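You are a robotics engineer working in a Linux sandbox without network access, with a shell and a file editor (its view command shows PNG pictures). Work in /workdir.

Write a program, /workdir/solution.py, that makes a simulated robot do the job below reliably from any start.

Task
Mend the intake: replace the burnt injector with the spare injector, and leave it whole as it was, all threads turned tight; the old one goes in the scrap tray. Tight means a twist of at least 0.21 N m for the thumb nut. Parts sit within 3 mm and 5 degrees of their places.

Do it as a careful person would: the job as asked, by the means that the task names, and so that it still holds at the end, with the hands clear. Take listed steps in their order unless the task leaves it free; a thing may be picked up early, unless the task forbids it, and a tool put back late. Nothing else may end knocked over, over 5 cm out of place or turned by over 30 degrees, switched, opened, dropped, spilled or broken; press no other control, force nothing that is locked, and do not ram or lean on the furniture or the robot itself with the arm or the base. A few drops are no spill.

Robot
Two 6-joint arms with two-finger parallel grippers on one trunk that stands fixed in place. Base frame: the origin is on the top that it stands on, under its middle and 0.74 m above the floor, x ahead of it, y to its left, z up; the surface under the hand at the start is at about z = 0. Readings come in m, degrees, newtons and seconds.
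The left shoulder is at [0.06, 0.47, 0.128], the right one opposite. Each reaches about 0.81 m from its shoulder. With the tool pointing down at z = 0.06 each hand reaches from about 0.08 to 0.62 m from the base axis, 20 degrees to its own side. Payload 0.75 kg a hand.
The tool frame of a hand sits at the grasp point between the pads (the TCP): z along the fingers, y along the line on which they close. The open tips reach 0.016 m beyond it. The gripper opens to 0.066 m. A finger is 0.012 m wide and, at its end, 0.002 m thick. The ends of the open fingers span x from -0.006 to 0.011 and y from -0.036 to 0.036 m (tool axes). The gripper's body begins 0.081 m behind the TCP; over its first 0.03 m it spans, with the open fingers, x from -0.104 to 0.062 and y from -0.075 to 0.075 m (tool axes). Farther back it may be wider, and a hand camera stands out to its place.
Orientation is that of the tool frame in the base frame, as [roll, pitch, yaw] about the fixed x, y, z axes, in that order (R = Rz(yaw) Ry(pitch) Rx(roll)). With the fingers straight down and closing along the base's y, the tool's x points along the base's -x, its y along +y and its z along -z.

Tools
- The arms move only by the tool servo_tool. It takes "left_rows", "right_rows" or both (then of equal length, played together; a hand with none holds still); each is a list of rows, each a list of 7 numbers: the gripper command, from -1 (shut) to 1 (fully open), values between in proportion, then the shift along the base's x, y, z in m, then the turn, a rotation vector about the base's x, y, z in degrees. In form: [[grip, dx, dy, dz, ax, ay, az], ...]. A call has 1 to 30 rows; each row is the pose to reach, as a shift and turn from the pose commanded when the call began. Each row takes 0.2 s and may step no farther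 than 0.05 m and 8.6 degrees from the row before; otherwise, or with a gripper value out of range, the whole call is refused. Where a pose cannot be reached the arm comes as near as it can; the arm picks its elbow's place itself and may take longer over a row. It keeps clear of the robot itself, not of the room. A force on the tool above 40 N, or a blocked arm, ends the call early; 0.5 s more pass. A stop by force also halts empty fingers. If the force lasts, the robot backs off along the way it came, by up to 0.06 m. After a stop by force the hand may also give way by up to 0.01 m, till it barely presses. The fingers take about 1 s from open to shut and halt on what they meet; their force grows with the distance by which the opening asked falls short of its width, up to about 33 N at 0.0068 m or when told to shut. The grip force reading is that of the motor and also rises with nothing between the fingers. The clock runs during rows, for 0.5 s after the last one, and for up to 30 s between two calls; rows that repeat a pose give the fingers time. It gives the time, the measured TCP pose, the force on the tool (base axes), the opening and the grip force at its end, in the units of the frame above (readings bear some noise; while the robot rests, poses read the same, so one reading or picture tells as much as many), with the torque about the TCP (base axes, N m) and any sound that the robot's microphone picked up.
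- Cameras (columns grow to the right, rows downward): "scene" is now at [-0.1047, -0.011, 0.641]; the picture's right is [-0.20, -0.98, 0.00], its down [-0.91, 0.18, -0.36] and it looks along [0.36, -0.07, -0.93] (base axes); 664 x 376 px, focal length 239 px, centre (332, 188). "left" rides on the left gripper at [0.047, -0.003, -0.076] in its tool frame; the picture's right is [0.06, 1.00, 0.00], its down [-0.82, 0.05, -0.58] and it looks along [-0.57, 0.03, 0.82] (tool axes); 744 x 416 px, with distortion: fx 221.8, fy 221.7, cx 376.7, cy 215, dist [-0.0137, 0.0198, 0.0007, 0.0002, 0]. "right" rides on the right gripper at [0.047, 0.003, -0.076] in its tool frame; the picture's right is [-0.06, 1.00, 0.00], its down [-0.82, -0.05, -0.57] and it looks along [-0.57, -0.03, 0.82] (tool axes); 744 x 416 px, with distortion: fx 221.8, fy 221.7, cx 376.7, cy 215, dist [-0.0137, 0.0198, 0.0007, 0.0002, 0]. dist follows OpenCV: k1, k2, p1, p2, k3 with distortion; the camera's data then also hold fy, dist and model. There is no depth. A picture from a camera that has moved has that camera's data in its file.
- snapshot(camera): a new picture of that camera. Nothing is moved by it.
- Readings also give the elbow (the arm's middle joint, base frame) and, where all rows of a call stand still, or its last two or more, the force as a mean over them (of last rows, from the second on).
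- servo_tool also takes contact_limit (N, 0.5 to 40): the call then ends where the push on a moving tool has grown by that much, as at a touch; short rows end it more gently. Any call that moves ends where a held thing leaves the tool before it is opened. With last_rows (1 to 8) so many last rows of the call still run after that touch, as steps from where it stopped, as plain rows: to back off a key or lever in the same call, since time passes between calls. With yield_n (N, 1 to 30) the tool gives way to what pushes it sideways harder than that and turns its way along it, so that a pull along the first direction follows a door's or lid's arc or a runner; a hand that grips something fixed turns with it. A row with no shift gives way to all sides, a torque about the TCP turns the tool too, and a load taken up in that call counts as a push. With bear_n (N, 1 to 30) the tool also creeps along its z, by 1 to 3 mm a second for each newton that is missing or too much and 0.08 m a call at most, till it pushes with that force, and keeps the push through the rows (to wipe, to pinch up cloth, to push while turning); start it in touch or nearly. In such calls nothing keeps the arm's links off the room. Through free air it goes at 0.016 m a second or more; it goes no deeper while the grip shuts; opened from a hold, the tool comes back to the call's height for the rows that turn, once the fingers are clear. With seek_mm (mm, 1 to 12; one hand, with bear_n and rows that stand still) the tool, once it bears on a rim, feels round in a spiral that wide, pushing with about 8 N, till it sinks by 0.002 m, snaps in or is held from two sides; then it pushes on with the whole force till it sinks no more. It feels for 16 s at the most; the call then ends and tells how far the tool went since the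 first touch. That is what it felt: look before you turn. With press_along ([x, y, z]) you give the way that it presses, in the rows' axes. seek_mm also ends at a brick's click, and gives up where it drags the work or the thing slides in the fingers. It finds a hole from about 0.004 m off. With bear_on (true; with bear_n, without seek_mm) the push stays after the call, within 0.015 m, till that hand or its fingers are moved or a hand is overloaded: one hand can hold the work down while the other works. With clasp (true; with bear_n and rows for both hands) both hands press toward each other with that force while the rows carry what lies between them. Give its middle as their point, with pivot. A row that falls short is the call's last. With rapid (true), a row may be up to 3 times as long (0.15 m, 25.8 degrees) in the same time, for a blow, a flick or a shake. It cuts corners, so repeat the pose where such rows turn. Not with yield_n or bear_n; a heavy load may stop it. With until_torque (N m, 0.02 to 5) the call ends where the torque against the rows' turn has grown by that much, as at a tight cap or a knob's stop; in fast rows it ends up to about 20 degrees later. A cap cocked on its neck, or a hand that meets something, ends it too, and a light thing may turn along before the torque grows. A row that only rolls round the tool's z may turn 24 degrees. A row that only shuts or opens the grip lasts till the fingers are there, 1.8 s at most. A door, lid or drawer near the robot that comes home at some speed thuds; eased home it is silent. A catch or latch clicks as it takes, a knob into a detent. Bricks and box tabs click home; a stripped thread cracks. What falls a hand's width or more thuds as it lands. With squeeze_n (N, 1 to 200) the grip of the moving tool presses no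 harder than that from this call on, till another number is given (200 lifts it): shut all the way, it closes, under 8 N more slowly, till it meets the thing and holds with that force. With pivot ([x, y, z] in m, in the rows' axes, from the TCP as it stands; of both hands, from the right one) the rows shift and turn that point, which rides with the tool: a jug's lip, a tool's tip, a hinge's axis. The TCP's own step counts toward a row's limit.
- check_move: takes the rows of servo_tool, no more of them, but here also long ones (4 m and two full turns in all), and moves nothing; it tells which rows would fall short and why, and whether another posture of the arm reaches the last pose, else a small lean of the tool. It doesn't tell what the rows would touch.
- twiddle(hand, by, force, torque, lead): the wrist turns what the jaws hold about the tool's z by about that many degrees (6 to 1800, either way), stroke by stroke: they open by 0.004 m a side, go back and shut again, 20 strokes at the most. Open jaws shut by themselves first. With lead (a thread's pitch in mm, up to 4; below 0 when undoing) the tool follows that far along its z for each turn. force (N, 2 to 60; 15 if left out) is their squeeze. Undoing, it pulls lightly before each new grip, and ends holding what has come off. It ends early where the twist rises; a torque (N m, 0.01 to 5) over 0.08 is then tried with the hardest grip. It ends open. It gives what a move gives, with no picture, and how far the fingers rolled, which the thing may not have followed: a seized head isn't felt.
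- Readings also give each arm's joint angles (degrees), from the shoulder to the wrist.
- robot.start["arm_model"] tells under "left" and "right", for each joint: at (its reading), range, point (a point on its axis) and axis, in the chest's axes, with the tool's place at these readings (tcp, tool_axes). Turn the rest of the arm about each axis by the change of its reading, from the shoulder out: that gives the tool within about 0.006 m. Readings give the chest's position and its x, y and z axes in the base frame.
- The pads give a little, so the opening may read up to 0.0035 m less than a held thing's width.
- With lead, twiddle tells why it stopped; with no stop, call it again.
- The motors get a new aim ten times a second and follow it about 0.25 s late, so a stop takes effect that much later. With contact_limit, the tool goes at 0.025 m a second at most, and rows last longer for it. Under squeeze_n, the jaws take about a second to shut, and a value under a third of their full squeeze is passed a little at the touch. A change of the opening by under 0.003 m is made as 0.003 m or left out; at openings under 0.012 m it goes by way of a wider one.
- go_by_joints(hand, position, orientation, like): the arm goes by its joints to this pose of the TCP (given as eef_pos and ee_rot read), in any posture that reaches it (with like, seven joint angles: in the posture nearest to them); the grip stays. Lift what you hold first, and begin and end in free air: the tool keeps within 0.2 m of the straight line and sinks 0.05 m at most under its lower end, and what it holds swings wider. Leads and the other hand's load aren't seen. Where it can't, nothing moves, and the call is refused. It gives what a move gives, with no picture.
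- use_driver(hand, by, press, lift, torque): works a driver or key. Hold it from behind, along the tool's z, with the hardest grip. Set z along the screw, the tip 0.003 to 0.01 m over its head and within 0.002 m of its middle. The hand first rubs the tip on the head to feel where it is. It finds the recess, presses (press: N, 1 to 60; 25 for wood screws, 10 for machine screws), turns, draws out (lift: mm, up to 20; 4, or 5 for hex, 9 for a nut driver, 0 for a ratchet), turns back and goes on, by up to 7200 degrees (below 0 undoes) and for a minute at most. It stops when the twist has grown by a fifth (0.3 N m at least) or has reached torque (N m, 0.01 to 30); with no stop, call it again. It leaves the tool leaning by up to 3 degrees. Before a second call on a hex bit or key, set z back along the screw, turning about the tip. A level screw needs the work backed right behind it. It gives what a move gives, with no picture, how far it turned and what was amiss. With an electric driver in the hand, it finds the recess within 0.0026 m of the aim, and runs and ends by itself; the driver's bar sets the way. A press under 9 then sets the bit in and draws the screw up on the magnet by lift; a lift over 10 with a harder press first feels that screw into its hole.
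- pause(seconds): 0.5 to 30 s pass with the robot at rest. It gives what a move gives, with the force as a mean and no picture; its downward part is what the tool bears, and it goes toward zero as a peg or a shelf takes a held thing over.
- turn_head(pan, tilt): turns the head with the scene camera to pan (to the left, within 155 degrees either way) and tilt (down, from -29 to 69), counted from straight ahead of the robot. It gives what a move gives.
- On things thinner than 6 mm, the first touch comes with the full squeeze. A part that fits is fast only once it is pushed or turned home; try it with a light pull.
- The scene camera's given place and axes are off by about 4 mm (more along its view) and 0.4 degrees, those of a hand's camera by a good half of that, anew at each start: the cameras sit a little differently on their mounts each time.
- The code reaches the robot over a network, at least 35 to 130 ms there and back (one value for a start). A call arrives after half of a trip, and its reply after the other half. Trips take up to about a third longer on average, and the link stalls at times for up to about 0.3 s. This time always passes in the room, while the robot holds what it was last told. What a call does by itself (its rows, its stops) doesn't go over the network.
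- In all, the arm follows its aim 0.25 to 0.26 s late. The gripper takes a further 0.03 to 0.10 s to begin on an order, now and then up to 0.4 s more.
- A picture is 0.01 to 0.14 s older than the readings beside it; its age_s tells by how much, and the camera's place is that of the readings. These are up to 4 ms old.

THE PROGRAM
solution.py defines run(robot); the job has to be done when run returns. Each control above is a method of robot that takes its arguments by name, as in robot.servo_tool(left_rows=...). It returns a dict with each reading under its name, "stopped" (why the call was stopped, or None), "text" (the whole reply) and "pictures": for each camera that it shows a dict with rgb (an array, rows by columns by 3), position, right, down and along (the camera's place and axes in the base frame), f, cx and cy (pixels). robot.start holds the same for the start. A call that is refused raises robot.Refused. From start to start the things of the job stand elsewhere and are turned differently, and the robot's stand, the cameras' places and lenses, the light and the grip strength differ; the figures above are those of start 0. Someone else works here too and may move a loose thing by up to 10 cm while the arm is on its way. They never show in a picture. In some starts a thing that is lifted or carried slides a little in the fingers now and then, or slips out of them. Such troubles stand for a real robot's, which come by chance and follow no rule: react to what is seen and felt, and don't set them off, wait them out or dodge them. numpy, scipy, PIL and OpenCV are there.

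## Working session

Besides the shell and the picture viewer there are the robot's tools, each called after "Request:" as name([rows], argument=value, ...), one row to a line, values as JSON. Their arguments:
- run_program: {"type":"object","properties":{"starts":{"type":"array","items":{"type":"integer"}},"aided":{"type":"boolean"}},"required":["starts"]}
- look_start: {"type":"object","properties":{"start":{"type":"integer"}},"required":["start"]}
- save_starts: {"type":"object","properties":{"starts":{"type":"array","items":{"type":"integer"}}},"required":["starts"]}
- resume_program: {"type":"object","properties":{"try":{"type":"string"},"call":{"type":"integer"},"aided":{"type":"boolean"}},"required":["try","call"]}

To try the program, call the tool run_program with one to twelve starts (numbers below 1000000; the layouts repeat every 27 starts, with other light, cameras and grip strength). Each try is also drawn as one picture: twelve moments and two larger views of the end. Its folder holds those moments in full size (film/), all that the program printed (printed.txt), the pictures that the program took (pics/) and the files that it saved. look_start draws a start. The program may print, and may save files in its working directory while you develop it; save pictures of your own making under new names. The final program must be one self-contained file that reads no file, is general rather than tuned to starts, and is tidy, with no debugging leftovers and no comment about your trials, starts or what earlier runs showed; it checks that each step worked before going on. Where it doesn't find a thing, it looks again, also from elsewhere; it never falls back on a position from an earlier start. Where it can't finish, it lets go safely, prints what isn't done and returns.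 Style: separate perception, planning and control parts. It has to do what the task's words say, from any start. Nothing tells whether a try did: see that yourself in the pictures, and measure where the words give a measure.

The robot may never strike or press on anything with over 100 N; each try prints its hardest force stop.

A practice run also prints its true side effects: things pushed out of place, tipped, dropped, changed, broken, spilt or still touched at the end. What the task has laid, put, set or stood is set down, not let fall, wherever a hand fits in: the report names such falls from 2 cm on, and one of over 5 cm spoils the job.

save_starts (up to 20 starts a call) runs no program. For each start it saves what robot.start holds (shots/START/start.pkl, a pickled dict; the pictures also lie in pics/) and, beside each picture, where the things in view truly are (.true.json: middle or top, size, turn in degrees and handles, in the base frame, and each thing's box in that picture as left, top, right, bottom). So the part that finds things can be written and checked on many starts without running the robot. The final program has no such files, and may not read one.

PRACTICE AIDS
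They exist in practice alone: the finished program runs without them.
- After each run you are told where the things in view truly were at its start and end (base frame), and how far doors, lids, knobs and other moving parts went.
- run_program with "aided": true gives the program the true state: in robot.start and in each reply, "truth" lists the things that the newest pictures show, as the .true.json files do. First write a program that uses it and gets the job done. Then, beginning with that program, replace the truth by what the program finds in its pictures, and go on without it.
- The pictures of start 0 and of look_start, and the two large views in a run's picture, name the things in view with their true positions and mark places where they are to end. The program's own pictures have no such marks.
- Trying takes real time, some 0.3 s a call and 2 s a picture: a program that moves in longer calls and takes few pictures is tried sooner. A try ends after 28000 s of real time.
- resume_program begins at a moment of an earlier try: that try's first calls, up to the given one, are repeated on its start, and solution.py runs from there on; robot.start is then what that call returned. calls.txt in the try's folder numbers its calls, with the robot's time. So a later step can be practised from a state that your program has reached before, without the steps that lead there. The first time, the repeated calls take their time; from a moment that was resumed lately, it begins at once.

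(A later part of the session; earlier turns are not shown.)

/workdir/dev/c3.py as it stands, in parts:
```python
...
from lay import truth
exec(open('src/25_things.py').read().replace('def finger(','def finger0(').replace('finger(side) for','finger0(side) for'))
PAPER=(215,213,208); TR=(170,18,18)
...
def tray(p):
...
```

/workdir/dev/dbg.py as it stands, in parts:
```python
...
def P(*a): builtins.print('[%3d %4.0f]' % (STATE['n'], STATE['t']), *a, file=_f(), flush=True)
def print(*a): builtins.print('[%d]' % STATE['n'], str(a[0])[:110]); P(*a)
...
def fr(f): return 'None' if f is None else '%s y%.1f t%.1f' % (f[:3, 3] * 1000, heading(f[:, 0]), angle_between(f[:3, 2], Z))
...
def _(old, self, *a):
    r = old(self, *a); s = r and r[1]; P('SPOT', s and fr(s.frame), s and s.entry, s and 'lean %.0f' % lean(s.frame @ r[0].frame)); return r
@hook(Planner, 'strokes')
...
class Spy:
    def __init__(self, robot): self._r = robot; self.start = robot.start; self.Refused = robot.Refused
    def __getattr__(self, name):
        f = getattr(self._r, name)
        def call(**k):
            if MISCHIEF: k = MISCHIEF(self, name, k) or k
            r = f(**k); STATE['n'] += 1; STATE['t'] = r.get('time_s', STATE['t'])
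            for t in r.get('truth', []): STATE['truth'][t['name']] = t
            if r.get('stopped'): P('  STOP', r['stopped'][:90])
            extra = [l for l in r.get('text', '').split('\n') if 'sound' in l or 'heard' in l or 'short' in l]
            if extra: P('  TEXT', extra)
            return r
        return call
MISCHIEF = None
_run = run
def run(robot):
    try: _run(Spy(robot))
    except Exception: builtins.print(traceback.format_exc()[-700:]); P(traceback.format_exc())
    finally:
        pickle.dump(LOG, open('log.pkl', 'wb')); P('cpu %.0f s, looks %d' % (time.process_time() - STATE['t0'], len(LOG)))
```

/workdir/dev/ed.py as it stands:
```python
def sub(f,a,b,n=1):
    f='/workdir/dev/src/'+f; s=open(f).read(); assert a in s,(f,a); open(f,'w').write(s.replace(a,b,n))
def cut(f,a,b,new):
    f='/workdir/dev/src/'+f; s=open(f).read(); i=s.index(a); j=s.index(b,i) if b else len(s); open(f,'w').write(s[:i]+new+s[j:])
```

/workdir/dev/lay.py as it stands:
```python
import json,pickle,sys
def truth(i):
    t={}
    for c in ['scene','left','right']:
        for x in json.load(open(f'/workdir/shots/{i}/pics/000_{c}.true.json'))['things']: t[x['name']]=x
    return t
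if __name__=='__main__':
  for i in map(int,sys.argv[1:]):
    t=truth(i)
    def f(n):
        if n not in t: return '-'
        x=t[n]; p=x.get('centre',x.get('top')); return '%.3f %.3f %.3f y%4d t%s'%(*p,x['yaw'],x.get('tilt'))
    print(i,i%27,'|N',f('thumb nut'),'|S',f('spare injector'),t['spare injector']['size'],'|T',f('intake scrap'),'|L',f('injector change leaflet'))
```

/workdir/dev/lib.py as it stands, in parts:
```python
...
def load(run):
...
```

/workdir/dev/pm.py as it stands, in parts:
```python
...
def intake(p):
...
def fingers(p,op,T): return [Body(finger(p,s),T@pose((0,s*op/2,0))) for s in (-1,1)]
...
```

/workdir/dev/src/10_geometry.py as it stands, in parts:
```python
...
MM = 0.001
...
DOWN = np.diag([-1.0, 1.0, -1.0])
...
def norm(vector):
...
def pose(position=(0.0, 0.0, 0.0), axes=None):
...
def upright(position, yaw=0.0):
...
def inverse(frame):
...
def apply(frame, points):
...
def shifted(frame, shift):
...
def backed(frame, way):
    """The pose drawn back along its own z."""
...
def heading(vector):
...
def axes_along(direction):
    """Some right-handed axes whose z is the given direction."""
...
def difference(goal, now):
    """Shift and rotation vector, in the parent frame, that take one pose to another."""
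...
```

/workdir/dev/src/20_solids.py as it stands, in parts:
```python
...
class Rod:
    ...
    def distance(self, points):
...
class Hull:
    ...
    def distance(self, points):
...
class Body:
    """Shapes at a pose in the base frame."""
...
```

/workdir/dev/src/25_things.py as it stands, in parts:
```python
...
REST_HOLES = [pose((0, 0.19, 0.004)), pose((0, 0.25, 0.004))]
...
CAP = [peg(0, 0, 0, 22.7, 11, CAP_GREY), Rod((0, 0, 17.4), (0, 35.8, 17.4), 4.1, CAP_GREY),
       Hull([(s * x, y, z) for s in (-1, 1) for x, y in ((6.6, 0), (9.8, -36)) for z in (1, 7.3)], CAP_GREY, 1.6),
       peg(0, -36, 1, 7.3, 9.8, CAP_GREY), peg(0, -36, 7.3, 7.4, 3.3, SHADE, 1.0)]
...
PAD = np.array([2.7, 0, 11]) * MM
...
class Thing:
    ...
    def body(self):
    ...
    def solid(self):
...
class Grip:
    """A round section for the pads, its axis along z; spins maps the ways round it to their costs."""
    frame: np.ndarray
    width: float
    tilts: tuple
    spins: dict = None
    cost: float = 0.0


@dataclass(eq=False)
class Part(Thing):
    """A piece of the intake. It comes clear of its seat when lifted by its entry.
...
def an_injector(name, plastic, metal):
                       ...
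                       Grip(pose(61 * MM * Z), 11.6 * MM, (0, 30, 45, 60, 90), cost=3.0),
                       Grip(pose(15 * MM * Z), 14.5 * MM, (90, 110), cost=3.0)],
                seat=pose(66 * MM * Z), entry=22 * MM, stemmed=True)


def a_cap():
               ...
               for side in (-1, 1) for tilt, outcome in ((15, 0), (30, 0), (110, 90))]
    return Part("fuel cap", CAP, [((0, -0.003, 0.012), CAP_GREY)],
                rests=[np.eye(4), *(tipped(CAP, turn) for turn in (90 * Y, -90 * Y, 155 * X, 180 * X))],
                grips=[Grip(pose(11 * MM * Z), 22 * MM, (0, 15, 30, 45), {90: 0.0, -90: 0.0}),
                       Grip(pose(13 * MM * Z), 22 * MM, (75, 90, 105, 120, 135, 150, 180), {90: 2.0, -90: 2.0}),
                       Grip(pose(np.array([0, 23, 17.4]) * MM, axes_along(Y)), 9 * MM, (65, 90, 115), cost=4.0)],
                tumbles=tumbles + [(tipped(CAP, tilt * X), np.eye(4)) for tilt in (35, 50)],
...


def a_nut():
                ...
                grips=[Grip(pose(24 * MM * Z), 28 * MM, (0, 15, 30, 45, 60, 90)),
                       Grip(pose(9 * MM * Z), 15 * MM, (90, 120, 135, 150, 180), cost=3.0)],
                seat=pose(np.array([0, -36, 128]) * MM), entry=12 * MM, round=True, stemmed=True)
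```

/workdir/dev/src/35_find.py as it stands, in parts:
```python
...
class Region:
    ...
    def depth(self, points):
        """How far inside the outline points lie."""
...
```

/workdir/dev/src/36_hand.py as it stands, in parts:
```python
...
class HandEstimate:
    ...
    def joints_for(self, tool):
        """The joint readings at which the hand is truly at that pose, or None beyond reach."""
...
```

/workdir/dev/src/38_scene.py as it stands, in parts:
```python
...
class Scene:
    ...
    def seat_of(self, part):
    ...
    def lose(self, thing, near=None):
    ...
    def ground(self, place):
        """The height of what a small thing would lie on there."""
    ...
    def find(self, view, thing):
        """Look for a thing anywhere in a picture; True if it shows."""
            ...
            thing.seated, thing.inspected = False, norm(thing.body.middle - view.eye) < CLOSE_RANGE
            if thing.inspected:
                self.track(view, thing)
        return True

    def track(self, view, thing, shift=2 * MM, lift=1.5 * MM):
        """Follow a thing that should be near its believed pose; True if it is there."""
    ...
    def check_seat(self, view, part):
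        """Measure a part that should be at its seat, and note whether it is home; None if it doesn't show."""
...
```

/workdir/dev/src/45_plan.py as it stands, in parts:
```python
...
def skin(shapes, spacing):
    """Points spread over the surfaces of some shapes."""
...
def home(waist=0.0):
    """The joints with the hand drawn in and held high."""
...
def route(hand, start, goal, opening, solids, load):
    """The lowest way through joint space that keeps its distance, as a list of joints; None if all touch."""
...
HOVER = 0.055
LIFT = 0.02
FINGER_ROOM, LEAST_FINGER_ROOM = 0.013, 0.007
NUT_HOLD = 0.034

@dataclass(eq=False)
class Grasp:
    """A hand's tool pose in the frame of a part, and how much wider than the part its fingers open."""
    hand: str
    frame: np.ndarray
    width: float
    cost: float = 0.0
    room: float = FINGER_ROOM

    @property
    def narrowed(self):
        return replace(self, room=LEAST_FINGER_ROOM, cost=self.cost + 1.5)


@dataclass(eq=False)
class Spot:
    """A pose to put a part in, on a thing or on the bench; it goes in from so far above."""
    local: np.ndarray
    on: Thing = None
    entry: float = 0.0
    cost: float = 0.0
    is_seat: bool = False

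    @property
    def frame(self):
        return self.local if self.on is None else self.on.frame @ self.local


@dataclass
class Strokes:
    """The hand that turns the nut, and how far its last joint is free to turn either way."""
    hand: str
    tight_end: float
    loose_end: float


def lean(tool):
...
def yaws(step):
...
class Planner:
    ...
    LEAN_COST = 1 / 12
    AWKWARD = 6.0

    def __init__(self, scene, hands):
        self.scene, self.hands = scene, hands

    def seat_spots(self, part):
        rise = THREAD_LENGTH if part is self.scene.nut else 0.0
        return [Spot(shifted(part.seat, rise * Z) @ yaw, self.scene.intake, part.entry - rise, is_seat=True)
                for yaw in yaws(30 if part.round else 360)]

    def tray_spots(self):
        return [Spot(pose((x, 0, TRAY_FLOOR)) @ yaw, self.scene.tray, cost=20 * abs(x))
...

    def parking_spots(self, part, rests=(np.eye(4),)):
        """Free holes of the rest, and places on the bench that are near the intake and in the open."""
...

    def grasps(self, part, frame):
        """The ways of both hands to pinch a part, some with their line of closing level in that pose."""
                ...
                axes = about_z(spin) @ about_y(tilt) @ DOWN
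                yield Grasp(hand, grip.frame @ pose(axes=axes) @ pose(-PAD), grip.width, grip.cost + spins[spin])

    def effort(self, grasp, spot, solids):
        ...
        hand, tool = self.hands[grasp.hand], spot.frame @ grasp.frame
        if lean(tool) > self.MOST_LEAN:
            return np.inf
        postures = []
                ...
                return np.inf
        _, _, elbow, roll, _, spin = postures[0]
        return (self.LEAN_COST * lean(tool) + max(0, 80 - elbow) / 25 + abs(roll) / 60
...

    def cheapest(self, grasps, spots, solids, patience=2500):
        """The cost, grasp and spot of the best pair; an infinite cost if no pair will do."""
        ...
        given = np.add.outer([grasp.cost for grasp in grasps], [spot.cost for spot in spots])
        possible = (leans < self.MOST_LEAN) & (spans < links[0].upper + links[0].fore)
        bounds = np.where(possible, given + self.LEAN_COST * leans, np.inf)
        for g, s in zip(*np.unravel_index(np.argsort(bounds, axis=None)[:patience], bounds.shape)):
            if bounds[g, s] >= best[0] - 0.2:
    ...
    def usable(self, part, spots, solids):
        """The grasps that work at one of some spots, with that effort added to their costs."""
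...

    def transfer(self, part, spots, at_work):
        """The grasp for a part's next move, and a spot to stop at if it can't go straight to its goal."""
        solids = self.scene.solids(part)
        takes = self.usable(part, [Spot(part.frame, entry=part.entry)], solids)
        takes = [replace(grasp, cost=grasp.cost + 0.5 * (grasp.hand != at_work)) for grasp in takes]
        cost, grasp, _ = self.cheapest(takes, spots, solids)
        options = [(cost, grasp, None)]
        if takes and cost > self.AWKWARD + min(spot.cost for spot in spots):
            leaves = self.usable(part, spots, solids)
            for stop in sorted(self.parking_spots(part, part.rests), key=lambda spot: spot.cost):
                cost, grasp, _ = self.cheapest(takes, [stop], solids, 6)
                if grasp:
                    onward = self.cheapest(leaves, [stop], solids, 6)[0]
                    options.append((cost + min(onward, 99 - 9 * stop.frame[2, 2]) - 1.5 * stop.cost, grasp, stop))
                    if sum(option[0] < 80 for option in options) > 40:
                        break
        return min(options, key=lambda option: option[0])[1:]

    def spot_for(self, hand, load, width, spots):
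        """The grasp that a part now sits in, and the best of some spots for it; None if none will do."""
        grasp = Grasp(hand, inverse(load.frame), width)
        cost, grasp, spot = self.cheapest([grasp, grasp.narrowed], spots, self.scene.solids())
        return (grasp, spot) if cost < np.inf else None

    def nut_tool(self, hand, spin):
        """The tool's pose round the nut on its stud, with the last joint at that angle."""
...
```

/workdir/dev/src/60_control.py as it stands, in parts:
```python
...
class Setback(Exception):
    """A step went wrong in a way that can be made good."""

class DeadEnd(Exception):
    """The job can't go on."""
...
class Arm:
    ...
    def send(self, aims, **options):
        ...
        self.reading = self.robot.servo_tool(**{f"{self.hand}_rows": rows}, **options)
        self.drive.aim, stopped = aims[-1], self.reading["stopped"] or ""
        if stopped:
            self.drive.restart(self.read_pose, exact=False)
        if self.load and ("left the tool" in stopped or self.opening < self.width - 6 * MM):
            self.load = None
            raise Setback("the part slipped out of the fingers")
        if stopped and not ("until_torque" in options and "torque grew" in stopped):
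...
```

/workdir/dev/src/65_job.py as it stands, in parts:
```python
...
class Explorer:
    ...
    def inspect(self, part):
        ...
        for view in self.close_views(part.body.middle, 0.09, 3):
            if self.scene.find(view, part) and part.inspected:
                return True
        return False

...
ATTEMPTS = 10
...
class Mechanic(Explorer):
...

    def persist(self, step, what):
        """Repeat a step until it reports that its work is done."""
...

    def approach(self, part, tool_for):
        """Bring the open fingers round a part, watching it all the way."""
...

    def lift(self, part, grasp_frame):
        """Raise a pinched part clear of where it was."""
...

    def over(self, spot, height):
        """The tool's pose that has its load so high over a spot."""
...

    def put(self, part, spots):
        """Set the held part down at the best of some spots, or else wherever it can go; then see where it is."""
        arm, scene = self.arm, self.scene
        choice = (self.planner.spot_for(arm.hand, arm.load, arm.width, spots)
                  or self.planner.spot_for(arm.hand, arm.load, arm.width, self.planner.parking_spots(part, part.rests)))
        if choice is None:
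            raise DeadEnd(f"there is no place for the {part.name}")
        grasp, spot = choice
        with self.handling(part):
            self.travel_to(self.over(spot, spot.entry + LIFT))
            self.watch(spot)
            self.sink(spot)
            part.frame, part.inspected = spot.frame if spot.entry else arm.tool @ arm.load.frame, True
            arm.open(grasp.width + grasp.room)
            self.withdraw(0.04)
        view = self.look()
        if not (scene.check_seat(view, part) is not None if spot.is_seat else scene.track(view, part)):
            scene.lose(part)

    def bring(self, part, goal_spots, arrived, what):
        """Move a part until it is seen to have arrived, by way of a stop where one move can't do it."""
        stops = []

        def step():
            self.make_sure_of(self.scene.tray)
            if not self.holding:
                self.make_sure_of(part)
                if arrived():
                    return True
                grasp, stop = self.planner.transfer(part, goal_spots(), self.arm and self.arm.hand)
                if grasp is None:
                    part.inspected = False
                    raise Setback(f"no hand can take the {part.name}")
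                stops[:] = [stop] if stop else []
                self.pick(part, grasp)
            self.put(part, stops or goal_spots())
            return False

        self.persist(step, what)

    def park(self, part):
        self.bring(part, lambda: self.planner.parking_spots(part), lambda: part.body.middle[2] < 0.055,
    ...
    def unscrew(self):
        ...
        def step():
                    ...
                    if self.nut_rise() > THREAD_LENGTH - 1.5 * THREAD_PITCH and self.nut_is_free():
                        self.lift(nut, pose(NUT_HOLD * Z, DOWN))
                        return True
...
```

```bash
cd /workdir/dev; python3 - <<'EOF'
from ed import *
# grips that can't press a part home
sub('25_things.py','''    """A round section for the pads, its axis along z; spins maps the ways round it to their costs."""
    frame: np.ndarray
    width: float
    tilts: tuple
    spins: dict = None
    cost: float = 0.0
''','''    """A round section for the pads, its axis along z; spins maps the ways round it to their costs."""
    frame: np.ndarray
    width: float
    tilts: tuple
    spins: dict = None
    cost: float = 0.0
    can_fit: bool = True
''')
sub('25_things.py',"Grip(pose(15 * MM * Z), 14.5 * MM, (90, 110), cost=3.0)]","Grip(pose(15 * MM * Z), 14.5 * MM, (90, 110), cost=3.0, can_fit=False)]")
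sub('25_things.py',"""Grip(pose(13 * MM * Z), 22 * MM, (75, 90, 105, 120, 135, 150, 180), {90: 2.0, -90: 2.0}),
                       Grip(pose(np.array([0, 23, 17.4]) * MM, axes_along(Y)), 9 * MM, (65, 90, 115), cost=4.0)],""",
"""Grip(pose(13 * MM * Z), 22 * MM, range(60, 181, 15), {90: 2.0, -90: 2.0}, can_fit=False),
                       Grip(pipe, 8.6 * MM, (70, 90, 110), dict.fromkeys(range(0, 180, 15), 3.0), can_fit=False)],""")
sub('25_things.py',"""    return Part("fuel cap", CAP,""","""    pipe = pose(np.array([0, 24, 17.4]) * MM, axes_along(Y))
    return Part("fuel cap", CAP,""")
sub('25_things.py',"15 * MM, (90, 120, 135, 150, 180), cost=3.0)]","15 * MM, (90, 120, 135, 150, 180), cost=3.0, can_fit=False)]")

cut('45_plan.py','@dataclass(eq=False)\nclass Grasp:','@dataclass\nclass Strokes:','''@dataclass(eq=False)
class Grasp:
    """A hand's tool pose in the frame of a part, and how much wider than the part its fingers open."""
    hand: str
    frame: np.ndarray
    width: float
    cost: float = 0.0
    can_fit: bool = True
    room: float = FINGER_ROOM

    @property
    def narrowed(self):
        return replace(self, room=LEAST_FINGER_ROOM, cost=self.cost + 1.5)


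@dataclass(eq=False)
class Spot:
    """A pose to let a part go in, on a thing or on the bench; it goes in from so far above."""
    local: np.ndarray
    on: Thing = None
    entry: float = 0.0
    cost: float = 0.0
    is_seat: bool = False
    tumbles_to: np.ndarray = None

    @property
    def frame(self):
        return self.local if self.on is None else self.on.frame @ self.local

    @property
    def outcome(self):
        return self if self.tumbles_to is None else Spot(self.tumbles_to, cost=self.cost)


''')
sub('45_plan.py','''    AWKWARD = 6.0

    def __init__(self, scene, hands):
        self.scene, self.hands = scene, hands
''','''    AWKWARD = 6.0
    FAILURE_COST = 4.0

    def __init__(self, scene, hands):
        self.scene, self.hands = scene, hands
        self.failures = []

    def avoid(self, hand, tool):
        """Prefer other ways from now on to a pose at which a hand has failed."""
        self.failures.append((hand, tool))
''')
cut('45_plan.py','    def parking_spots(','    def grasps(','''    def open_places(self, part):
        """The best places on the bench with their costs: near the intake, and well away from tall things."""
        scene = self.scene
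        places, solids = np.reshape(scene.free_places, (-1, 3)), scene.solids(part)
        room, headroom = (np.min([body.distance(places + height * Z) for body in solids], axis=0)
                          for height in (0.01, 0.14))
        costs = 1.5 + 4 * np.linalg.norm(places - scene.intake.frame[:3, 3], axis=1)
        costs += 20 * np.maximum(0.09 - room, 0) + 10 * np.maximum(0.17 - headroom, 0)
        costs += 20 * np.maximum(0.16 - scene.bench.depth(places), 0)
        if scene.leaflet.frame is not None:
            ways = np.linspace(scene.intake.frame[:3, 3], places, 12).reshape(-1, 3) + 0.1 * Z
            costs += 40 * np.maximum(0.08 - scene.leaflet.solid.distance(ways), 0).reshape(12, -1).mean(0)
        return [(places[k], costs[k]) for k in np.argsort(costs) if room[k] > 0.055][:60]

    def parking_spots(self, part, any_way_up=False):
        """Free holes of the rest, and open places on the bench."""
        scene, spots = self.scene, []
        others = [other.solid for other in scene.parts if other is not part and other.frame is not None]
        for hole in REST_HOLES if part.stemmed else ():
            mouth = apply(scene.intake.frame @ hole, 0.025 * Z)
            if all(other.distance(mouth[None])[0] > 0.02 for other in others):
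                spots += [Spot(hole @ yaw, scene.intake, 0.016, 4 * hole[1, 3]) for yaw in yaws(45)]
        for (place, cost), yaw in itertools.product(self.open_places(part), yaws(45)):
            there = pose(place) @ yaw
            spots += [Spot(there @ rest, cost=cost + (rest[2, 2] < 0.9))
                      for rest in (part.rests if any_way_up else part.rests[:1])]
            spots += [Spot(there @ start, cost=cost + 2, tumbles_to=there @ end)
                      for start, end in (part.tumbles if any_way_up else ())]
        return spots

''')
sub('45_plan.py',"""                yield Grasp(hand, grip.frame @ pose(axes=axes) @ pose(-PAD), grip.width, grip.cost + spins[spin])""",
"""                yield Grasp(hand, grip.frame @ pose(axes=axes) @ pose(-PAD), grip.width, grip.cost + spins[spin],
                            grip.can_fit)""")
sub('45_plan.py',"        if lean(tool) > self.MOST_LEAN:\n","        if lean(tool) > self.MOST_LEAN or (spot.is_seat and not grasp.can_fit):\n")
cut('45_plan.py',"        _, _, elbow, roll, _, spin = postures[0]","    def cheapest(",'''        _, _, elbow, roll, pitch, spin = postures[0]
        strain = (max(0, 80 - elbow) / 25 + max(0, elbow - 142) / 6 + abs(roll) / 60 + max(0, 38 - pitch) / 8
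                  + max(0, abs(spin) - 130) / 25)
        misses = [difference(tool, other) for name, other in self.failures if name == grasp.hand]
        failures = sum(norm(shift) < 0.02 and norm(turn) < 20 for shift, turn in misses)
        return self.LEAN_COST * lean(tool) + strain + max(0, 1 - room / (4 * MM)) + self.FAILURE_COST * failures

''')
sub('45_plan.py',"""        possible = (leans < self.MOST_LEAN) & (spans < links[0].upper + links[0].fore)
""","""        possible = (leans < self.MOST_LEAN) & (spans < links[0].upper + links[0].fore)
        possible &= np.logical_or.outer([grasp.can_fit for grasp in grasps], [not spot.is_seat for spot in spots])
""")
cut('45_plan.py',"    def transfer(","    def spot_for(",'''    def transfer(self, part, spots, at_work):
        """The grasp for a part's next move, and a spot to stop at if it can't go straight to its goal."""
        solids = self.scene.solids(part)
        takes = self.usable(part, [Spot(part.frame, entry=part.entry)], solids)
        takes = [replace(grasp, cost=grasp.cost + 0.5 * (grasp.hand != at_work)) for grasp in takes]
        cost, grasp, _ = self.cheapest(takes, spots, solids)
        options = [(cost, grasp, None)]
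        if takes and cost > self.AWKWARD + min(spot.cost for spot in spots):
            options += self.detours(part, takes, self.usable(part, spots, solids), solids)
        return min(options, key=lambda option: option[0])[1:]

    def detours(self, part, takes, leaves, solids):
        """Costs, grasps and spots for a stop. Where no stop leads to the goal, the more upright is better."""
        stops, tries = sorted(self.parking_spots(part, any_way_up=True), key=lambda spot: spot.cost), {}
        for stop in stops:
            kind = (stop.on, *np.round(stop.frame[2, :3], 2))
            if tries.get(kind, 0) < 24:
                cost, grasp, _ = self.cheapest(takes, [stop], solids, 6)
                tries[kind] = tries.get(kind, 0) + (1 if grasp else 0.1)
                if grasp:
                    onward = self.cheapest(leaves, [stop.outcome], solids, 6)[0] - stop.cost
                    yield cost + min(onward, 99 - 15 * stop.outcome.frame[2, 2]) - 0.5 * stop.cost, grasp, stop

''')

# control
sub('60_control.py','''        self.drive.aim, stopped = aims[-1], self.reading["stopped"] or ""
''','''        self.drive.aim, stopped = aims[-1], self.reading["stopped"] or ""
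        if not stopped and "out of reach" in self.reading["text"]:
            stopped = "the arm fell short"
''')
sub('65_job.py','''            if self.scene.find(view, part) and part.inspected:
                return True
''','''            if self.scene.find(view, part):
                part.inspected = True
                return True
''')
sub('38_scene.py','''            if thing.inspected:
                self.track(view, thing)
''','''            if view.own:
                self.track(view, thing)
''')
EOF
grep -n "the commanded pose is now" -r ../runs/023_start12/calls.txt | head -2; head -c 1500 ../runs/023_start12/calls.txt; grep -h -A0 "STOP" ../runs/02*/dbg.txt | sed 's/.*STOP//' | sed 's/[0-9.]\+/N/g' | sort | uniq -c
```

```text
1 3.0 s servo_tool
2 7.2 s servo_tool
3 8.5 s turn_head
4 8.5 s snapshot
5 20.5 s go_by_joints
6 26.3 s servo_tool
7 26.3 s snapshot
8 28.1 s servo_tool
9 33.4 s servo_tool
10 33.4 s snapshot
11 35.6 s servo_tool
12 35.6 s snapshot
13 37.0 s servo_tool
14 38.4 s servo_tool
15 38.4 s snapshot
16 39.8 s servo_tool
17 40.5 s servo_tool
18 41.3 s servo_tool
19 42.1 s servo_tool
20 43.2 s servo_tool
21 45.4 s servo_tool
22 47.3 s servo_tool
23 48.3 s servo_tool
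24 50.5 s servo_tool
25 52.4 s servo_tool
26 52.5 s snapshot
27 54.1 s servo_tool
28 55.0 s servo_tool
29 57.2 s servo_tool
30 59.1 s servo_tool
31 60.1 s servo_tool
32 62.3 s servo_tool
33 64.2 s servo_tool
34 64.3 s snapshot
35 65.6 s servo_tool
36 66.6 s servo_tool
37 68.8 s servo_tool
38 70.7 s servo_tool
39 71.7 s servo_tool
40 73.8 s servo_tool
41 75.8 s servo_tool
42 75.8 s snapshot
43 77.2 s servo_tool
44 78.0 s servo_tool
45 79.1 s servo_tool
46 81.3 s servo_tool
47 83.3 s servo_tool
48 84.2 s servo_tool
49 86.4 s servo_tool
50 88.3 s servo_tool
51 88.4 s snapshot
52 89.8 s servo_tool
53 91.0 s servo_tool
54 93.2 s servo_tool
55 95.2 s servo_tool
56 96.1 s servo_tool
57 98.4 s servo_tool
58 100.3 s servo_tool
59 100.4 s snapshot
60 101.8 s servo_tool
61 102.8 s servo_tool
62 104.9 s servo_tool
63 106.9 s servo_tool
64 107.6 s servo_tool
65 108.4 s servo_tool
66 109.4 s servo_tool
67 111.5 s servo_tool
68 113.5 s servo_tool
69 113.5 s snapshot
70 114.9 s servo_tool
71 116.0 s servo_tool
72 118.2 s servo_tool
73 120.      1  stopped in row N (left hand): the held thing left the tool; the commanded pose is now the
      1  stopped in row N (left hand): the torque grew by the amount asked; the commanded pose is 
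      3  stopped in row N (left hand): the torque grew by the amount asked; the commanded pose is n
      3  stopped in row N (right hand): the torque grew by the amount asked; the commanded pose is
      5  stopped in row N (right hand): the torque grew by the amount asked; the commanded pose is 
     12 --
```

```bash
cd /workdir/dev; python3 - <<'EOF'
from ed import *
sub('60_control.py','''class DeadEnd(Exception):''','''class Slip(Setback):
    """A held part has left the fingers."""


class DeadEnd(Exception):''')
sub('60_control.py','raise Setback("the part slipped out','raise Slip("the part slipped out')
cut('45_plan.py',"    def spot_for(","    def nut_tool(",'''    def spot_for(self, part, grasp, spots):
        """For a held part: its grasp, and the best of some spots, else anywhere; None for both if none will do."""
        grasps, solids = [grasp, grasp.narrowed], self.scene.solids()
        cost, grasp, spot = self.cheapest(grasps, spots, solids)
        if cost == np.inf:
            _, grasp, spot = self.cheapest(grasps, self.parking_spots(part, any_way_up=True), solids)
        return grasp, spot

''')
cut('65_job.py','''    def persist(self''','''    def approach(''','''    def __init__(self, robot):
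        super().__init__(robot)
        self.grasp = None

    def persist(self, step, what):
        """Repeat a step until it reports that its work is done."""
        for _ in range(ATTEMPTS):
            try:
                if step():
                    return
            except Setback as setback:
                print(f"Setback while trying to {what}: {setback}.")
        raise DeadEnd(f"could not {what}")

    @property
    def holding(self):
        return self.arm is not None and self.arm.load is not None

    @contextmanager
    def handling(self, part, tool=None):
        """Work on a part at a pose. After a setback an empty hand comes clear, and the part counts as lost."""
        try:
            yield
        except Setback as setback:
            if tool is not None and not isinstance(setback, Slip):
                self.planner.avoid(self.arm.hand, tool)
            if not self.holding:
                self.scene.lose(part, self.arm.tool[:3, 3])
                self.arm.open(max(self.arm.opening, self.arm.width + FINGER_ROOM))
                self.withdraw(0.04)
            raise

''')
cut('65_job.py','''    def lift(self''','''    def over(''','''    def lift(self, part, grasp):
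        """Raise a pinched part clear of where it was."""
        self.grasp, self.arm.load = grasp, Body(part.shapes, inverse(grasp.frame))
        self.scene.lose(part)
        self.arm.line(shifted(self.arm.tool, (part.entry + LIFT) * Z), step=0.005, free=False)

    def pick(self, part, grasp):
        self.use(grasp.hand)
        self.arm.open(grasp.width + grasp.room)
        with self.handling(part, part.frame @ grasp.frame):
            self.travel_to(backed(part.frame @ grasp.frame, HOVER))
            self.approach(part, lambda: part.frame @ grasp.frame)
            in_hand = inverse(self.arm.tool) @ part.frame
            if not self.arm.shut(grasp.width):
                raise Setback(f"the fingers missed the {part.name}")
            centred = shifted(in_hand, (inverse(grasp.frame)[1, 3] - in_hand[1, 3]) * Y)
            self.lift(part, replace(grasp, frame=inverse(centred), room=FINGER_ROOM))

''')
cut('65_job.py','''    def put(self''','''    def park(''','''    def put(self, part, spots):
        """Set the held part down at the best of some spots, or else wherever it can go; then see where it is."""
        arm, scene = self.arm, self.scene
        grasp, spot = self.planner.spot_for(part, replace(self.grasp, frame=inverse(arm.load.frame)), spots)
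        if spot is None:
            raise DeadEnd(f"there is no place for the {part.name}")
        with self.handling(part, self.over(spot, 0.0)):
            self.travel_to(self.over(spot, spot.entry + LIFT))
            self.watch(spot)
            self.sink(spot)
            part.frame, part.inspected = spot.frame if spot.entry else arm.tool @ arm.load.frame, True
            arm.open(grasp.width + grasp.room)
            self.withdraw(0.04)
        if spot.tumbles_to is not None:
            return scene.lose(part)
        view = self.look()
        if not (scene.check_seat(view, part) is not None if spot.is_seat else scene.track(view, part)):
            scene.lose(part)

    def bring(self, part, goal_spots, arrived, what):
        """Move a part until it is seen to have arrived, by way of a stop where one move can't do it."""
        aims = []

        def step():
            self.make_sure_of(self.scene.tray)
            if not self.holding:
                self.make_sure_of(part)
                if arrived():
                    return True
                grasp, stop = self.planner.transfer(part, goal_spots(), self.arm and self.arm.hand)
                if grasp is None:
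                    part.inspected = False
                    raise Setback(f"no hand can take the {part.name}")
                aims[:] = [[stop]] if stop else [goal_spots()] * 2
                self.pick(part, grasp)
            self.put(part, aims.pop() if aims else self.planner.parking_spots(part))
            return False

        self.persist(step, what)

''')
sub('65_job.py',"self.lift(nut, pose(NUT_HOLD * Z, DOWN))","self.lift(nut, Grasp(self.arm.hand, pose(NUT_HOLD * Z, DOWN), self.arm.width))")
s=open('dbg.py').read()
s=s.replace("r = old(self, *a); s = r and r[1]; P('SPOT', s and fr(s.frame), s and s.entry, s and 'lean %.0f' % lean(s.frame @ r[0].frame)); return r","r = old(self, *a); s = r[1]; P('SPOT', s and fr(s.frame), s and s.entry, s and 'lean %.0f' % lean(s.frame @ r[0].frame), s and s.tumbles_to is not None); return r")
open('dbg.py','w').write(s)
EOF
cat tp.py | head -40; ls ../shots
```

```text
import sys,pickle,time,glob,os
for f in sorted(glob.glob('/workdir/dev/src/[1-6]*.py')): exec(open(f).read())
from lay import truth
np.set_printoptions(suppress=True,precision=2,linewidth=200)
def fr(f): return 'None' if f is None else '%s y%.0f t%.0f' % (np.round(f[:3, 3] * 1000), heading(f[:, 0]), angle_between(f[:3, 2], Z))
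class R: pass
def setup(i):
    r=R(); r.start=pickle.load(open(f'/workdir/shots/{i}/start.pkl','rb')); t=truth(i); m=Mechanic(r); sc=m.scene; v=View(r.start['pictures']['scene'])
    sc.map_bench(v)
    n=t['thumb nut']; sc.intake.frame=upright([*n['centre'][:2],0],n['yaw']+90)@pose((0,.036,0)); T=t['intake scrap']; L=t.get('injector change leaflet'); S=t['spare injector']
    sc.assume_assembled(); sc.tray.frame=upright([*T['top'][:2],0],T['yaw'])
    if L: sc.leaflet.frame=upright([*L['centre'][:2],0],L['yaw'])
    else: sc.find(v,sc.leaflet)
    if S['tilt']>45: sc.find(v,sc.spare)
    else: sc.spare.frame=upright([*S['centre'][:2],S['centre'][2]-.034],S['yaw']+90)@pose((.007,0,0))
    sc.map_free_places(v); return m
def move(m,part,spots,state):
    pl,sc=m.planner,m.scene
    for k in range(4):
        t0=time.time(); g,stop=pl.transfer(part,spots(),state.get('hand'))
        if g is None: print('   ',part.name,'IMPOSSIBLE'); return
        hand=pl.hands[g.hand]; q0=state['q'] if state.get('hand')==g.hand else home()
        q1=hand.joints_for(backed(part.frame@g.frame,HOVER)); r1=route(hand,q0,q1,g.width+FINGER_ROOM,sc.solids(),None)
        q2=hand.joints_for(shifted(part.frame@g.frame,(part.entry+LIFT)*Z)); l0=lean(part.frame@g.frame); y0=heading(-(part.frame@g.frame)[:,0])
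        sc.lose(part); load=Body(part.shapes,inverse(g.frame)); s=pl.spot_for(g.hand,load,g.width,[stop] if stop else spots())
        q3=hand.joints_for(shifted(s.frame@g.frame,(s.entry+LIFT)*Z)); r2=route(hand,q2,q3,g.width,sc.solids(),load)
        top=lambda r:'NOROUTE' if r is None else '%d/%.0f'%(len(r),1000*max(hand.tool(q)[2,3] for q in r))
        print('    %-15s %-5s w%.0f lean %2.0f yaw %4.0f -> %s lean %2.0f %s routes %s %s %.1fs'%(part.name,g.hand,g.width*1000,l0,y0,fr(s.frame),lean(s.frame@g.frame),'STOP' if stop else '',top(r1),top(r2),time.time()-t0),flush=True)
        part.frame=s.frame; state.update(hand=g.hand,q=hand.joints_for(backed(s.frame@g.frame,.04)))
        if not stop: return
if __name__=='__main__':
  for i in map(int,sys.argv[1:]):
    m=setup(i); sc,pl=m.scene,m.planner; s=pl.strokes(); print(i,fr(sc.intake.frame),s,len(sc.free_places)); st={}
    move(m,sc.nut,lambda:pl.parking_spots(sc.nut),st); move(m,sc.cap,lambda:pl.parking_spots(sc.cap),st); move(m,sc.burnt,pl.tray_spots,st)
    for p in (sc.spare,sc.cap,sc.nut): move(m,p,lambda:pl.seat_spots(p),st)
0
1
10
104
11
12
13
14
15
16
17
18
19
2
20
21
22
23
24
25
26
27
3
30
32
33
37
4
40
5
50
51
6
7
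77
8
9
```

```bash
cd /workdir/dev; python3 - <<'EOF'
s=open('tp.py').read()
i=s.index('def move'); j=s.index("if __name__")
s=s[:i]+'''def move(m,part,spots,state,quiet=False):
    pl,sc=m.planner,m.scene; out=[]
    for k in range(5):
        t0=time.time(); g,stop=pl.transfer(part,spots(),state.get('hand'))
        if g is None: out.append('    %s IMPOSSIBLE at %s'%(part.name,fr(part.frame))); break
        hand=pl.hands[g.hand]; q0=state['q'] if state.get('hand')==g.hand else home()
        q1=hand.joints_for(backed(part.frame@g.frame,HOVER)); r1=route(hand,q0,q1,g.width+g.room,sc.solids(),None)
        q2=hand.joints_for(shifted(part.frame@g.frame,(part.entry+LIFT)*Z)); l0=lean(part.frame@g.frame); y0=heading(-(part.frame@g.frame)[:,0])
        sc.lose(part); load=Body(part.shapes,inverse(g.frame)); g,s=pl.spot_for(part,g,[stop] if stop else spots())
        q3=hand.joints_for(shifted(s.frame@g.frame,(s.entry+LIFT)*Z)); r2=route(hand,q2,q3,g.width,sc.solids(),load)
        top=lambda r:'NOROUTE' if r is None else '%d/%.0f'%(len(r),1000*max(hand.tool(q)[2,3] for q in r))
        out.append('    %-15s %-5s w%.0f lean %2.0f yaw %4.0f -> %s lean %2.0f %s%s routes %s %s %.1fs'%(part.name,g.hand,g.width*1000,l0,y0,fr(s.frame),lean(s.frame@g.frame),'STOP' if stop else '','' if s.tumbles_to is None else ' TUMBLE',top(r1),top(r2),time.time()-t0))
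        part.frame=s.outcome.frame; state.update(hand=g.hand,q=hand.joints_for(backed(s.frame@g.frame,.04)))
        if not stop: break
    else: out.append('    ENDLESS')
    print('\\n'.join(out),flush=True)
'''+s[j:]
open('tp.py','w').write(s)
open('td.py','w').write('''
from tp import *
name=sys.argv[1]; rng=np.random.default_rng(int(sys.argv[2]))
for n in range(int(sys.argv[3])):
    i=int(rng.integers(27)); m=setup(i); sc,pl=m.scene,m.planner; part=getattr(sc,name)
    sc.nut.frame=sc.intake.frame@REST_HOLES[0]; sc.burnt.frame=sc.tray.frame@pose((0,0,.004))
    if name=='spare': sc.cap.frame=pl.parking_spots(sc.cap)[0].frame
    else: sc.spare.frame=sc.seat_of(sc.spare)
    sc.lose(part)
    while True:
        place=sc.intake.frame[:3,3]+np.r_[rng.normal(size=2)*.13,0]; k=int(rng.integers(len(part.rests)))
        f=upright(place+sc.ground(place)*Z,rng.uniform(0,360))@part.rests[k]; pts=apply(f,skin(part.shapes,.005))
        if sc.bench.depth(place)>0.02 and min(b.distance(pts).min() for b in sc.solids())>-.001 and sc.ground(place)<.013: break
    part.frame=f; print(i,'rest',k,fr(f),'room %.0f'%(1000*min(b.distance(pts[pts[:,2]>f[2,3]+.001] if (pts[:,2]>f[2,3]+.001).any() else pts).min() for b in sc.solids())))
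    move(m,part,lambda:pl.seat_spots(part),{})
''')
EOF
export OMP_NUM_THREADS=1; (python3 td.py cap 0 25 > /tmp/d1.txt 2>&1 &  python3 td.py nut 1 12 > /tmp/d2.txt 2>&1; python3 td.py spare 2 12 >> /tmp/d2.txt 2>&1; wait); cat /tmp/d1.txt
```

```text
22 rest 2 [ 125. -352.   11.] y-97 t90 room -8
    fuel cap        right w9 lean 15 yaw  173 -> [ 300. -440.    5.] y0 t30 lean 45 STOP TUMBLE routes 3/369 3/98 4.0s
    fuel cap        right w22 lean  0 yaw   90 -> [120. -50. 121.] y0 t0 lean  0  routes 3/77 3/210 1.0s
0 rest 1 [34. 96. 11.] y138 t90 room -8
    fuel cap IMPOSSIBLE at [34. 96. 11.] y138 t90
16 rest 3 [-11. -77.  26.] y49 t155 room -0
    fuel cap IMPOSSIBLE at [-11. -77.  26.] y49 t155
15 rest 2 [103. 152.  11.] y-154 t90 room -8
    fuel cap        left  w9 lean 45 yaw  116 -> [220. 240.   5.] y-45 t30 lean 15 STOP TUMBLE routes 3/369 3/101 5.7s
    fuel cap        left  w22 lean  0 yaw -135 -> [120.  50. 121.] y0 t0 lean  0  routes 3/77 3/181 0.8s
9 rest 1 [ 79. 240.  11.] y-136 t90 room -8
    fuel cap        left  w9 lean 15 yaw  -46 -> [220. 280.   5.] y90 t30 lean 45 STOP TUMBLE routes 3/369 3/98 4.2s
    fuel cap        left  w22 lean  0 yaw   -0 -> [120.  50. 121.] y0 t0 lean  0  routes 3/82 3/181 0.9s
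1 rest 1 [176. 140.  11.] y83 t90 room -8
    fuel cap        left  w9 lean 15 yaw  173 -> [  60. -200.    5.] y-90 t30 lean 45 STOP TUMBLE routes 3/369 3/148 3.4s
    fuel cap        right w22 lean  0 yaw   -0 -> [120.  50. 121.] y0 t0 lean  0  routes 3/369 3/181 1.2s
20 rest 0 [-46. 132.   0.] y-98 t0 room -9
    fuel cap        left  w22 lean  0 yaw  172 -> [120.  50. 121.] y0 t0 lean  0  routes 5/369 5/369 5.0s
3 rest 4 [282. 270.  23.] y-49 t180 room -9
    fuel cap        left  w22 lean  0 yaw   41 -> [220. 280.  23.] y90 t180 lean  0 STOP routes 3/369 3/216 2.9s
    fuel cap        left  w22 lean  0 yaw -180 -> [220. 280.  23.] y90 t180 lean  0 STOP routes 3/76 3/59 1.9s
    fuel cap        left  w22 lean  0 yaw -180 -> [220. 280.  23.] y90 t180 lean  0 STOP routes 3/76 3/59 1.7s
    fuel cap        left  w22 lean  0 yaw -180 -> [220. 280.  23.] y90 t180 lean  0 STOP routes 3/76 3/59 1.7s
    fuel cap        left  w22 lean  0 yaw -180 -> [220. 280.  23.] y90 t180 lean  0 STOP routes 3/76 3/59 1.7s
    ENDLESS
0 rest 0 [141. -26.  12.] y173 t0 room -9
    fuel cap        right w22 lean 30 yaw   83 -> [ 300. -360.   25.] y180 t35 lean  5 STOP TUMBLE routes 3/369 3/165 6.0s
    fuel cap        right w22 lean  0 yaw  -90 -> [120.  50. 121.] y0 t0 lean  0  routes 3/85 3/185 1.1s
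8 rest 0 [-20. 113.   0.] y15 t0 room -9
    fuel cap        left  w22 lean 30 yaw  -75 -> [120.   0. 121.] y0 t0 lean 30  routes 3/369 5/369 3.8s
25 rest 1 [  20. -135.   11.] y-149 t90 room -8
    fuel cap        right w9 lean 45 yaw  -59 -> [ 100. -120.    5.] y-90 t30 lean 15 STOP TUMBLE routes 3/369 3/251 8.0s
    fuel cap        right w22 lean  0 yaw   -0 -> [120.  50. 121.] y0 t0 lean  0  routes 3/77 3/181 1.0s
23 rest 4 [167. 272.  23.] y-15 t180 room -9
    fuel cap        left  w22 lean  0 yaw -105 -> [300. 360.  23.] y0 t180 lean  0 STOP routes 3/369 3/59 2.4s
    fuel cap        left  w22 lean  0 yaw   90 -> [300. 360.  23.] y0 t180 lean  0 STOP routes 3/76 3/59 2.0s
    fuel cap        left  w22 lean  0 yaw   90 -> [300. 360.  23.] y0 t180 lean  0 STOP routes 3/76 3/59 2.0s
    fuel cap        left  w22 lean  0 yaw   90 -> [300. 360.  23.] y0 t180 lean  0 STOP routes 3/76 3/59 1.6s
    fuel cap        left  w22 lean  0 yaw   90 -> [300. 360.  23.] y0 t180 lean  0 STOP routes 3/76 3/59 1.9s
    ENDLESS
16 rest 2 [164.   5.  23.] y-32 t90 room -8
    fuel cap        left  w9 lean 25 yaw -128 -> [260. 200.   5.] y45 t30 lean 48 STOP TUMBLE routes 3/369 3/72 2.3s
    fuel cap        left  w22 lean  0 yaw  -45 -> [120. -50. 121.] y0 t0 lean  0  routes 3/77 3/181 0.7s
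25 rest 0 [162.   3.  12.] y-61 t0 room -9
    fuel cap IMPOSSIBLE at [162.   3.  12.] y-61 t0
3 rest 0 [276. 190.   0.] y-125 t0 room -9
    fuel cap        left  w9 lean 30 yaw  -35 -> [220. 280.   5.] y-90 t30 lean  0 STOP TUMBLE routes 3/369 3/77 3.4s
    fuel cap        left  w22 lean  0 yaw   -0 -> [380.  50. 121.] y180 t0 lean  0  routes 3/77 3/181 1.0s
14 rest 1 [  10. -116.   11.] y46 t90 room -8
    fuel cap IMPOSSIBLE at [  10. -116.   11.] y46 t90
0 rest 2 [168. 130.  11.] y-91 t90 room -8
    fuel cap        left  w9 lean 15 yaw  179 -> [300. 440.   5.] y0 t30 lean 45 STOP TUMBLE routes 3/369 5/369 3.5s
    fuel cap        left  w22 lean  0 yaw  -90 -> [120.  50. 121.] y0 t0 lean  0  routes 3/77 3/210 0.9s
24 rest 2 [ 254. -302.   11.] y-119 t90 room -8
    fuel cap        right w9 lean 15 yaw  151 -> [ 220. -240.    5.] y45 t30 lean 45 STOP TUMBLE routes 3/369 3/73 3.7s
    fuel cap        right w22 lean  0 yaw  135 -> [120. -50. 121.] y0 t0 lean  0  routes 3/82 3/181 0.7s
3 rest 1 [426. -12.  23.] y-7 t90 room -8
    fuel cap IMPOSSIBLE at [426. -12.  23.] y-7 t90
2 rest 2 [261. -57.  11.] y-8 t90 room -8
    fuel cap        left  w9 lean  0 yaw  -98 -> [220. 120.  11.] y0 t90 lean  0 STOP routes 3/369 3/60 3.0s
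    fuel cap        left  w9 lean 15 yaw  -90 -> [340. 280.   5.] y0 t30 lean 45 STOP TUMBLE routes 3/75 3/173 7.8s
    fuel cap        left  w22 lean  0 yaw  -90 -> [120. -50. 121.] y0 t0 lean  0  routes 3/77 3/181 0.6s
20 rest 2 [215. 155.  11.] y-92 t90 room -8
    fuel cap        left  w9 lean 20 yaw  178 -> [300. 360.  11.] y90 t90 lean 20 STOP routes 3/369 3/240 2.7s
    fuel cap        left  w9 lean 15 yaw   -0 -> [300. 400.   5.] y0 t30 lean 45 STOP TUMBLE routes 3/75 3/73 4.3s
    fuel cap        left  w22 lean  0 yaw  -90 -> [120.  50. 121.] y0 t0 lean  0  routes 3/77 3/185 0.6s
13 rest 0 [209. 118.   0.] y-46 t0 room -9
    fuel cap        left  w22 lean  0 yaw   44 -> [-100.  280.    0.] y45 t0 lean  0 STOP routes 3/369 3/167 5.7s
    fuel cap        left  w22 lean 30 yaw  135 -> [ 30. 100. 121.] y180 t0 lean 30  routes 3/70 3/185 3.7s
6 rest 0 [ 208. -115.    0.] y166 t0 room -9
    fuel cap        right w9 lean  0 yaw   76 -> [ 220. -280.    0.] y45 t0 lean  0 STOP routes 3/369 3/66 5.0s
    fuel cap        right w22 lean  0 yaw  135 -> [120. -50. 121.] y0 t0 lean  0  routes 3/77 3/181 0.4s
19 rest 1 [100. -11.  23.] y-152 t90 room -8
    fuel cap        right w9 lean 20 yaw  -62 -> [ 260. -280.   11.] y-45 t90 lean 20 STOP routes 3/369 3/70 2.1s
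    fuel cap        right w9 lean 15 yaw   45 -> [ 260. -280.    5.] y-135 t30 lean 45 STOP TUMBLE routes 3/75 3/60 5.7s
    fuel cap        right w22 lean  0 yaw  -45 -> [120.  50. 121.] y0 t0 lean  0  routes 3/77 3/181 0.4s
2 rest 4 [-72. 107.  23.] y-4 t180 room -9
    fuel cap        left  w22 lean  0 yaw   86 -> [220. 120.  23.] y90 t180 lean  0 STOP routes NOROUTE NOROUTE 6.4s
    fuel cap        left  w22 lean  0 yaw   -0 -> [220. 120.  23.] y0 t180 lean  0 STOP routes 3/76 3/59 2.8s
    fuel cap        left  w22 lean  0 yaw  -90 -> [220. 120.  23.] y0 t180 lean  0 STOP routes 3/76 3/59 2.3s
    fuel cap        left  w22 lean  0 yaw  -90 -> [220. 120.  23.] y0 t180 lean  0 STOP routes 3/76 3/59 1.5s
    fuel cap        left  w22 lean  0 yaw  -90 -> [220. 120.  23.] y0 t180 lean  0 STOP routes 3/76 3/59 1.5s
    ENDLESS
```

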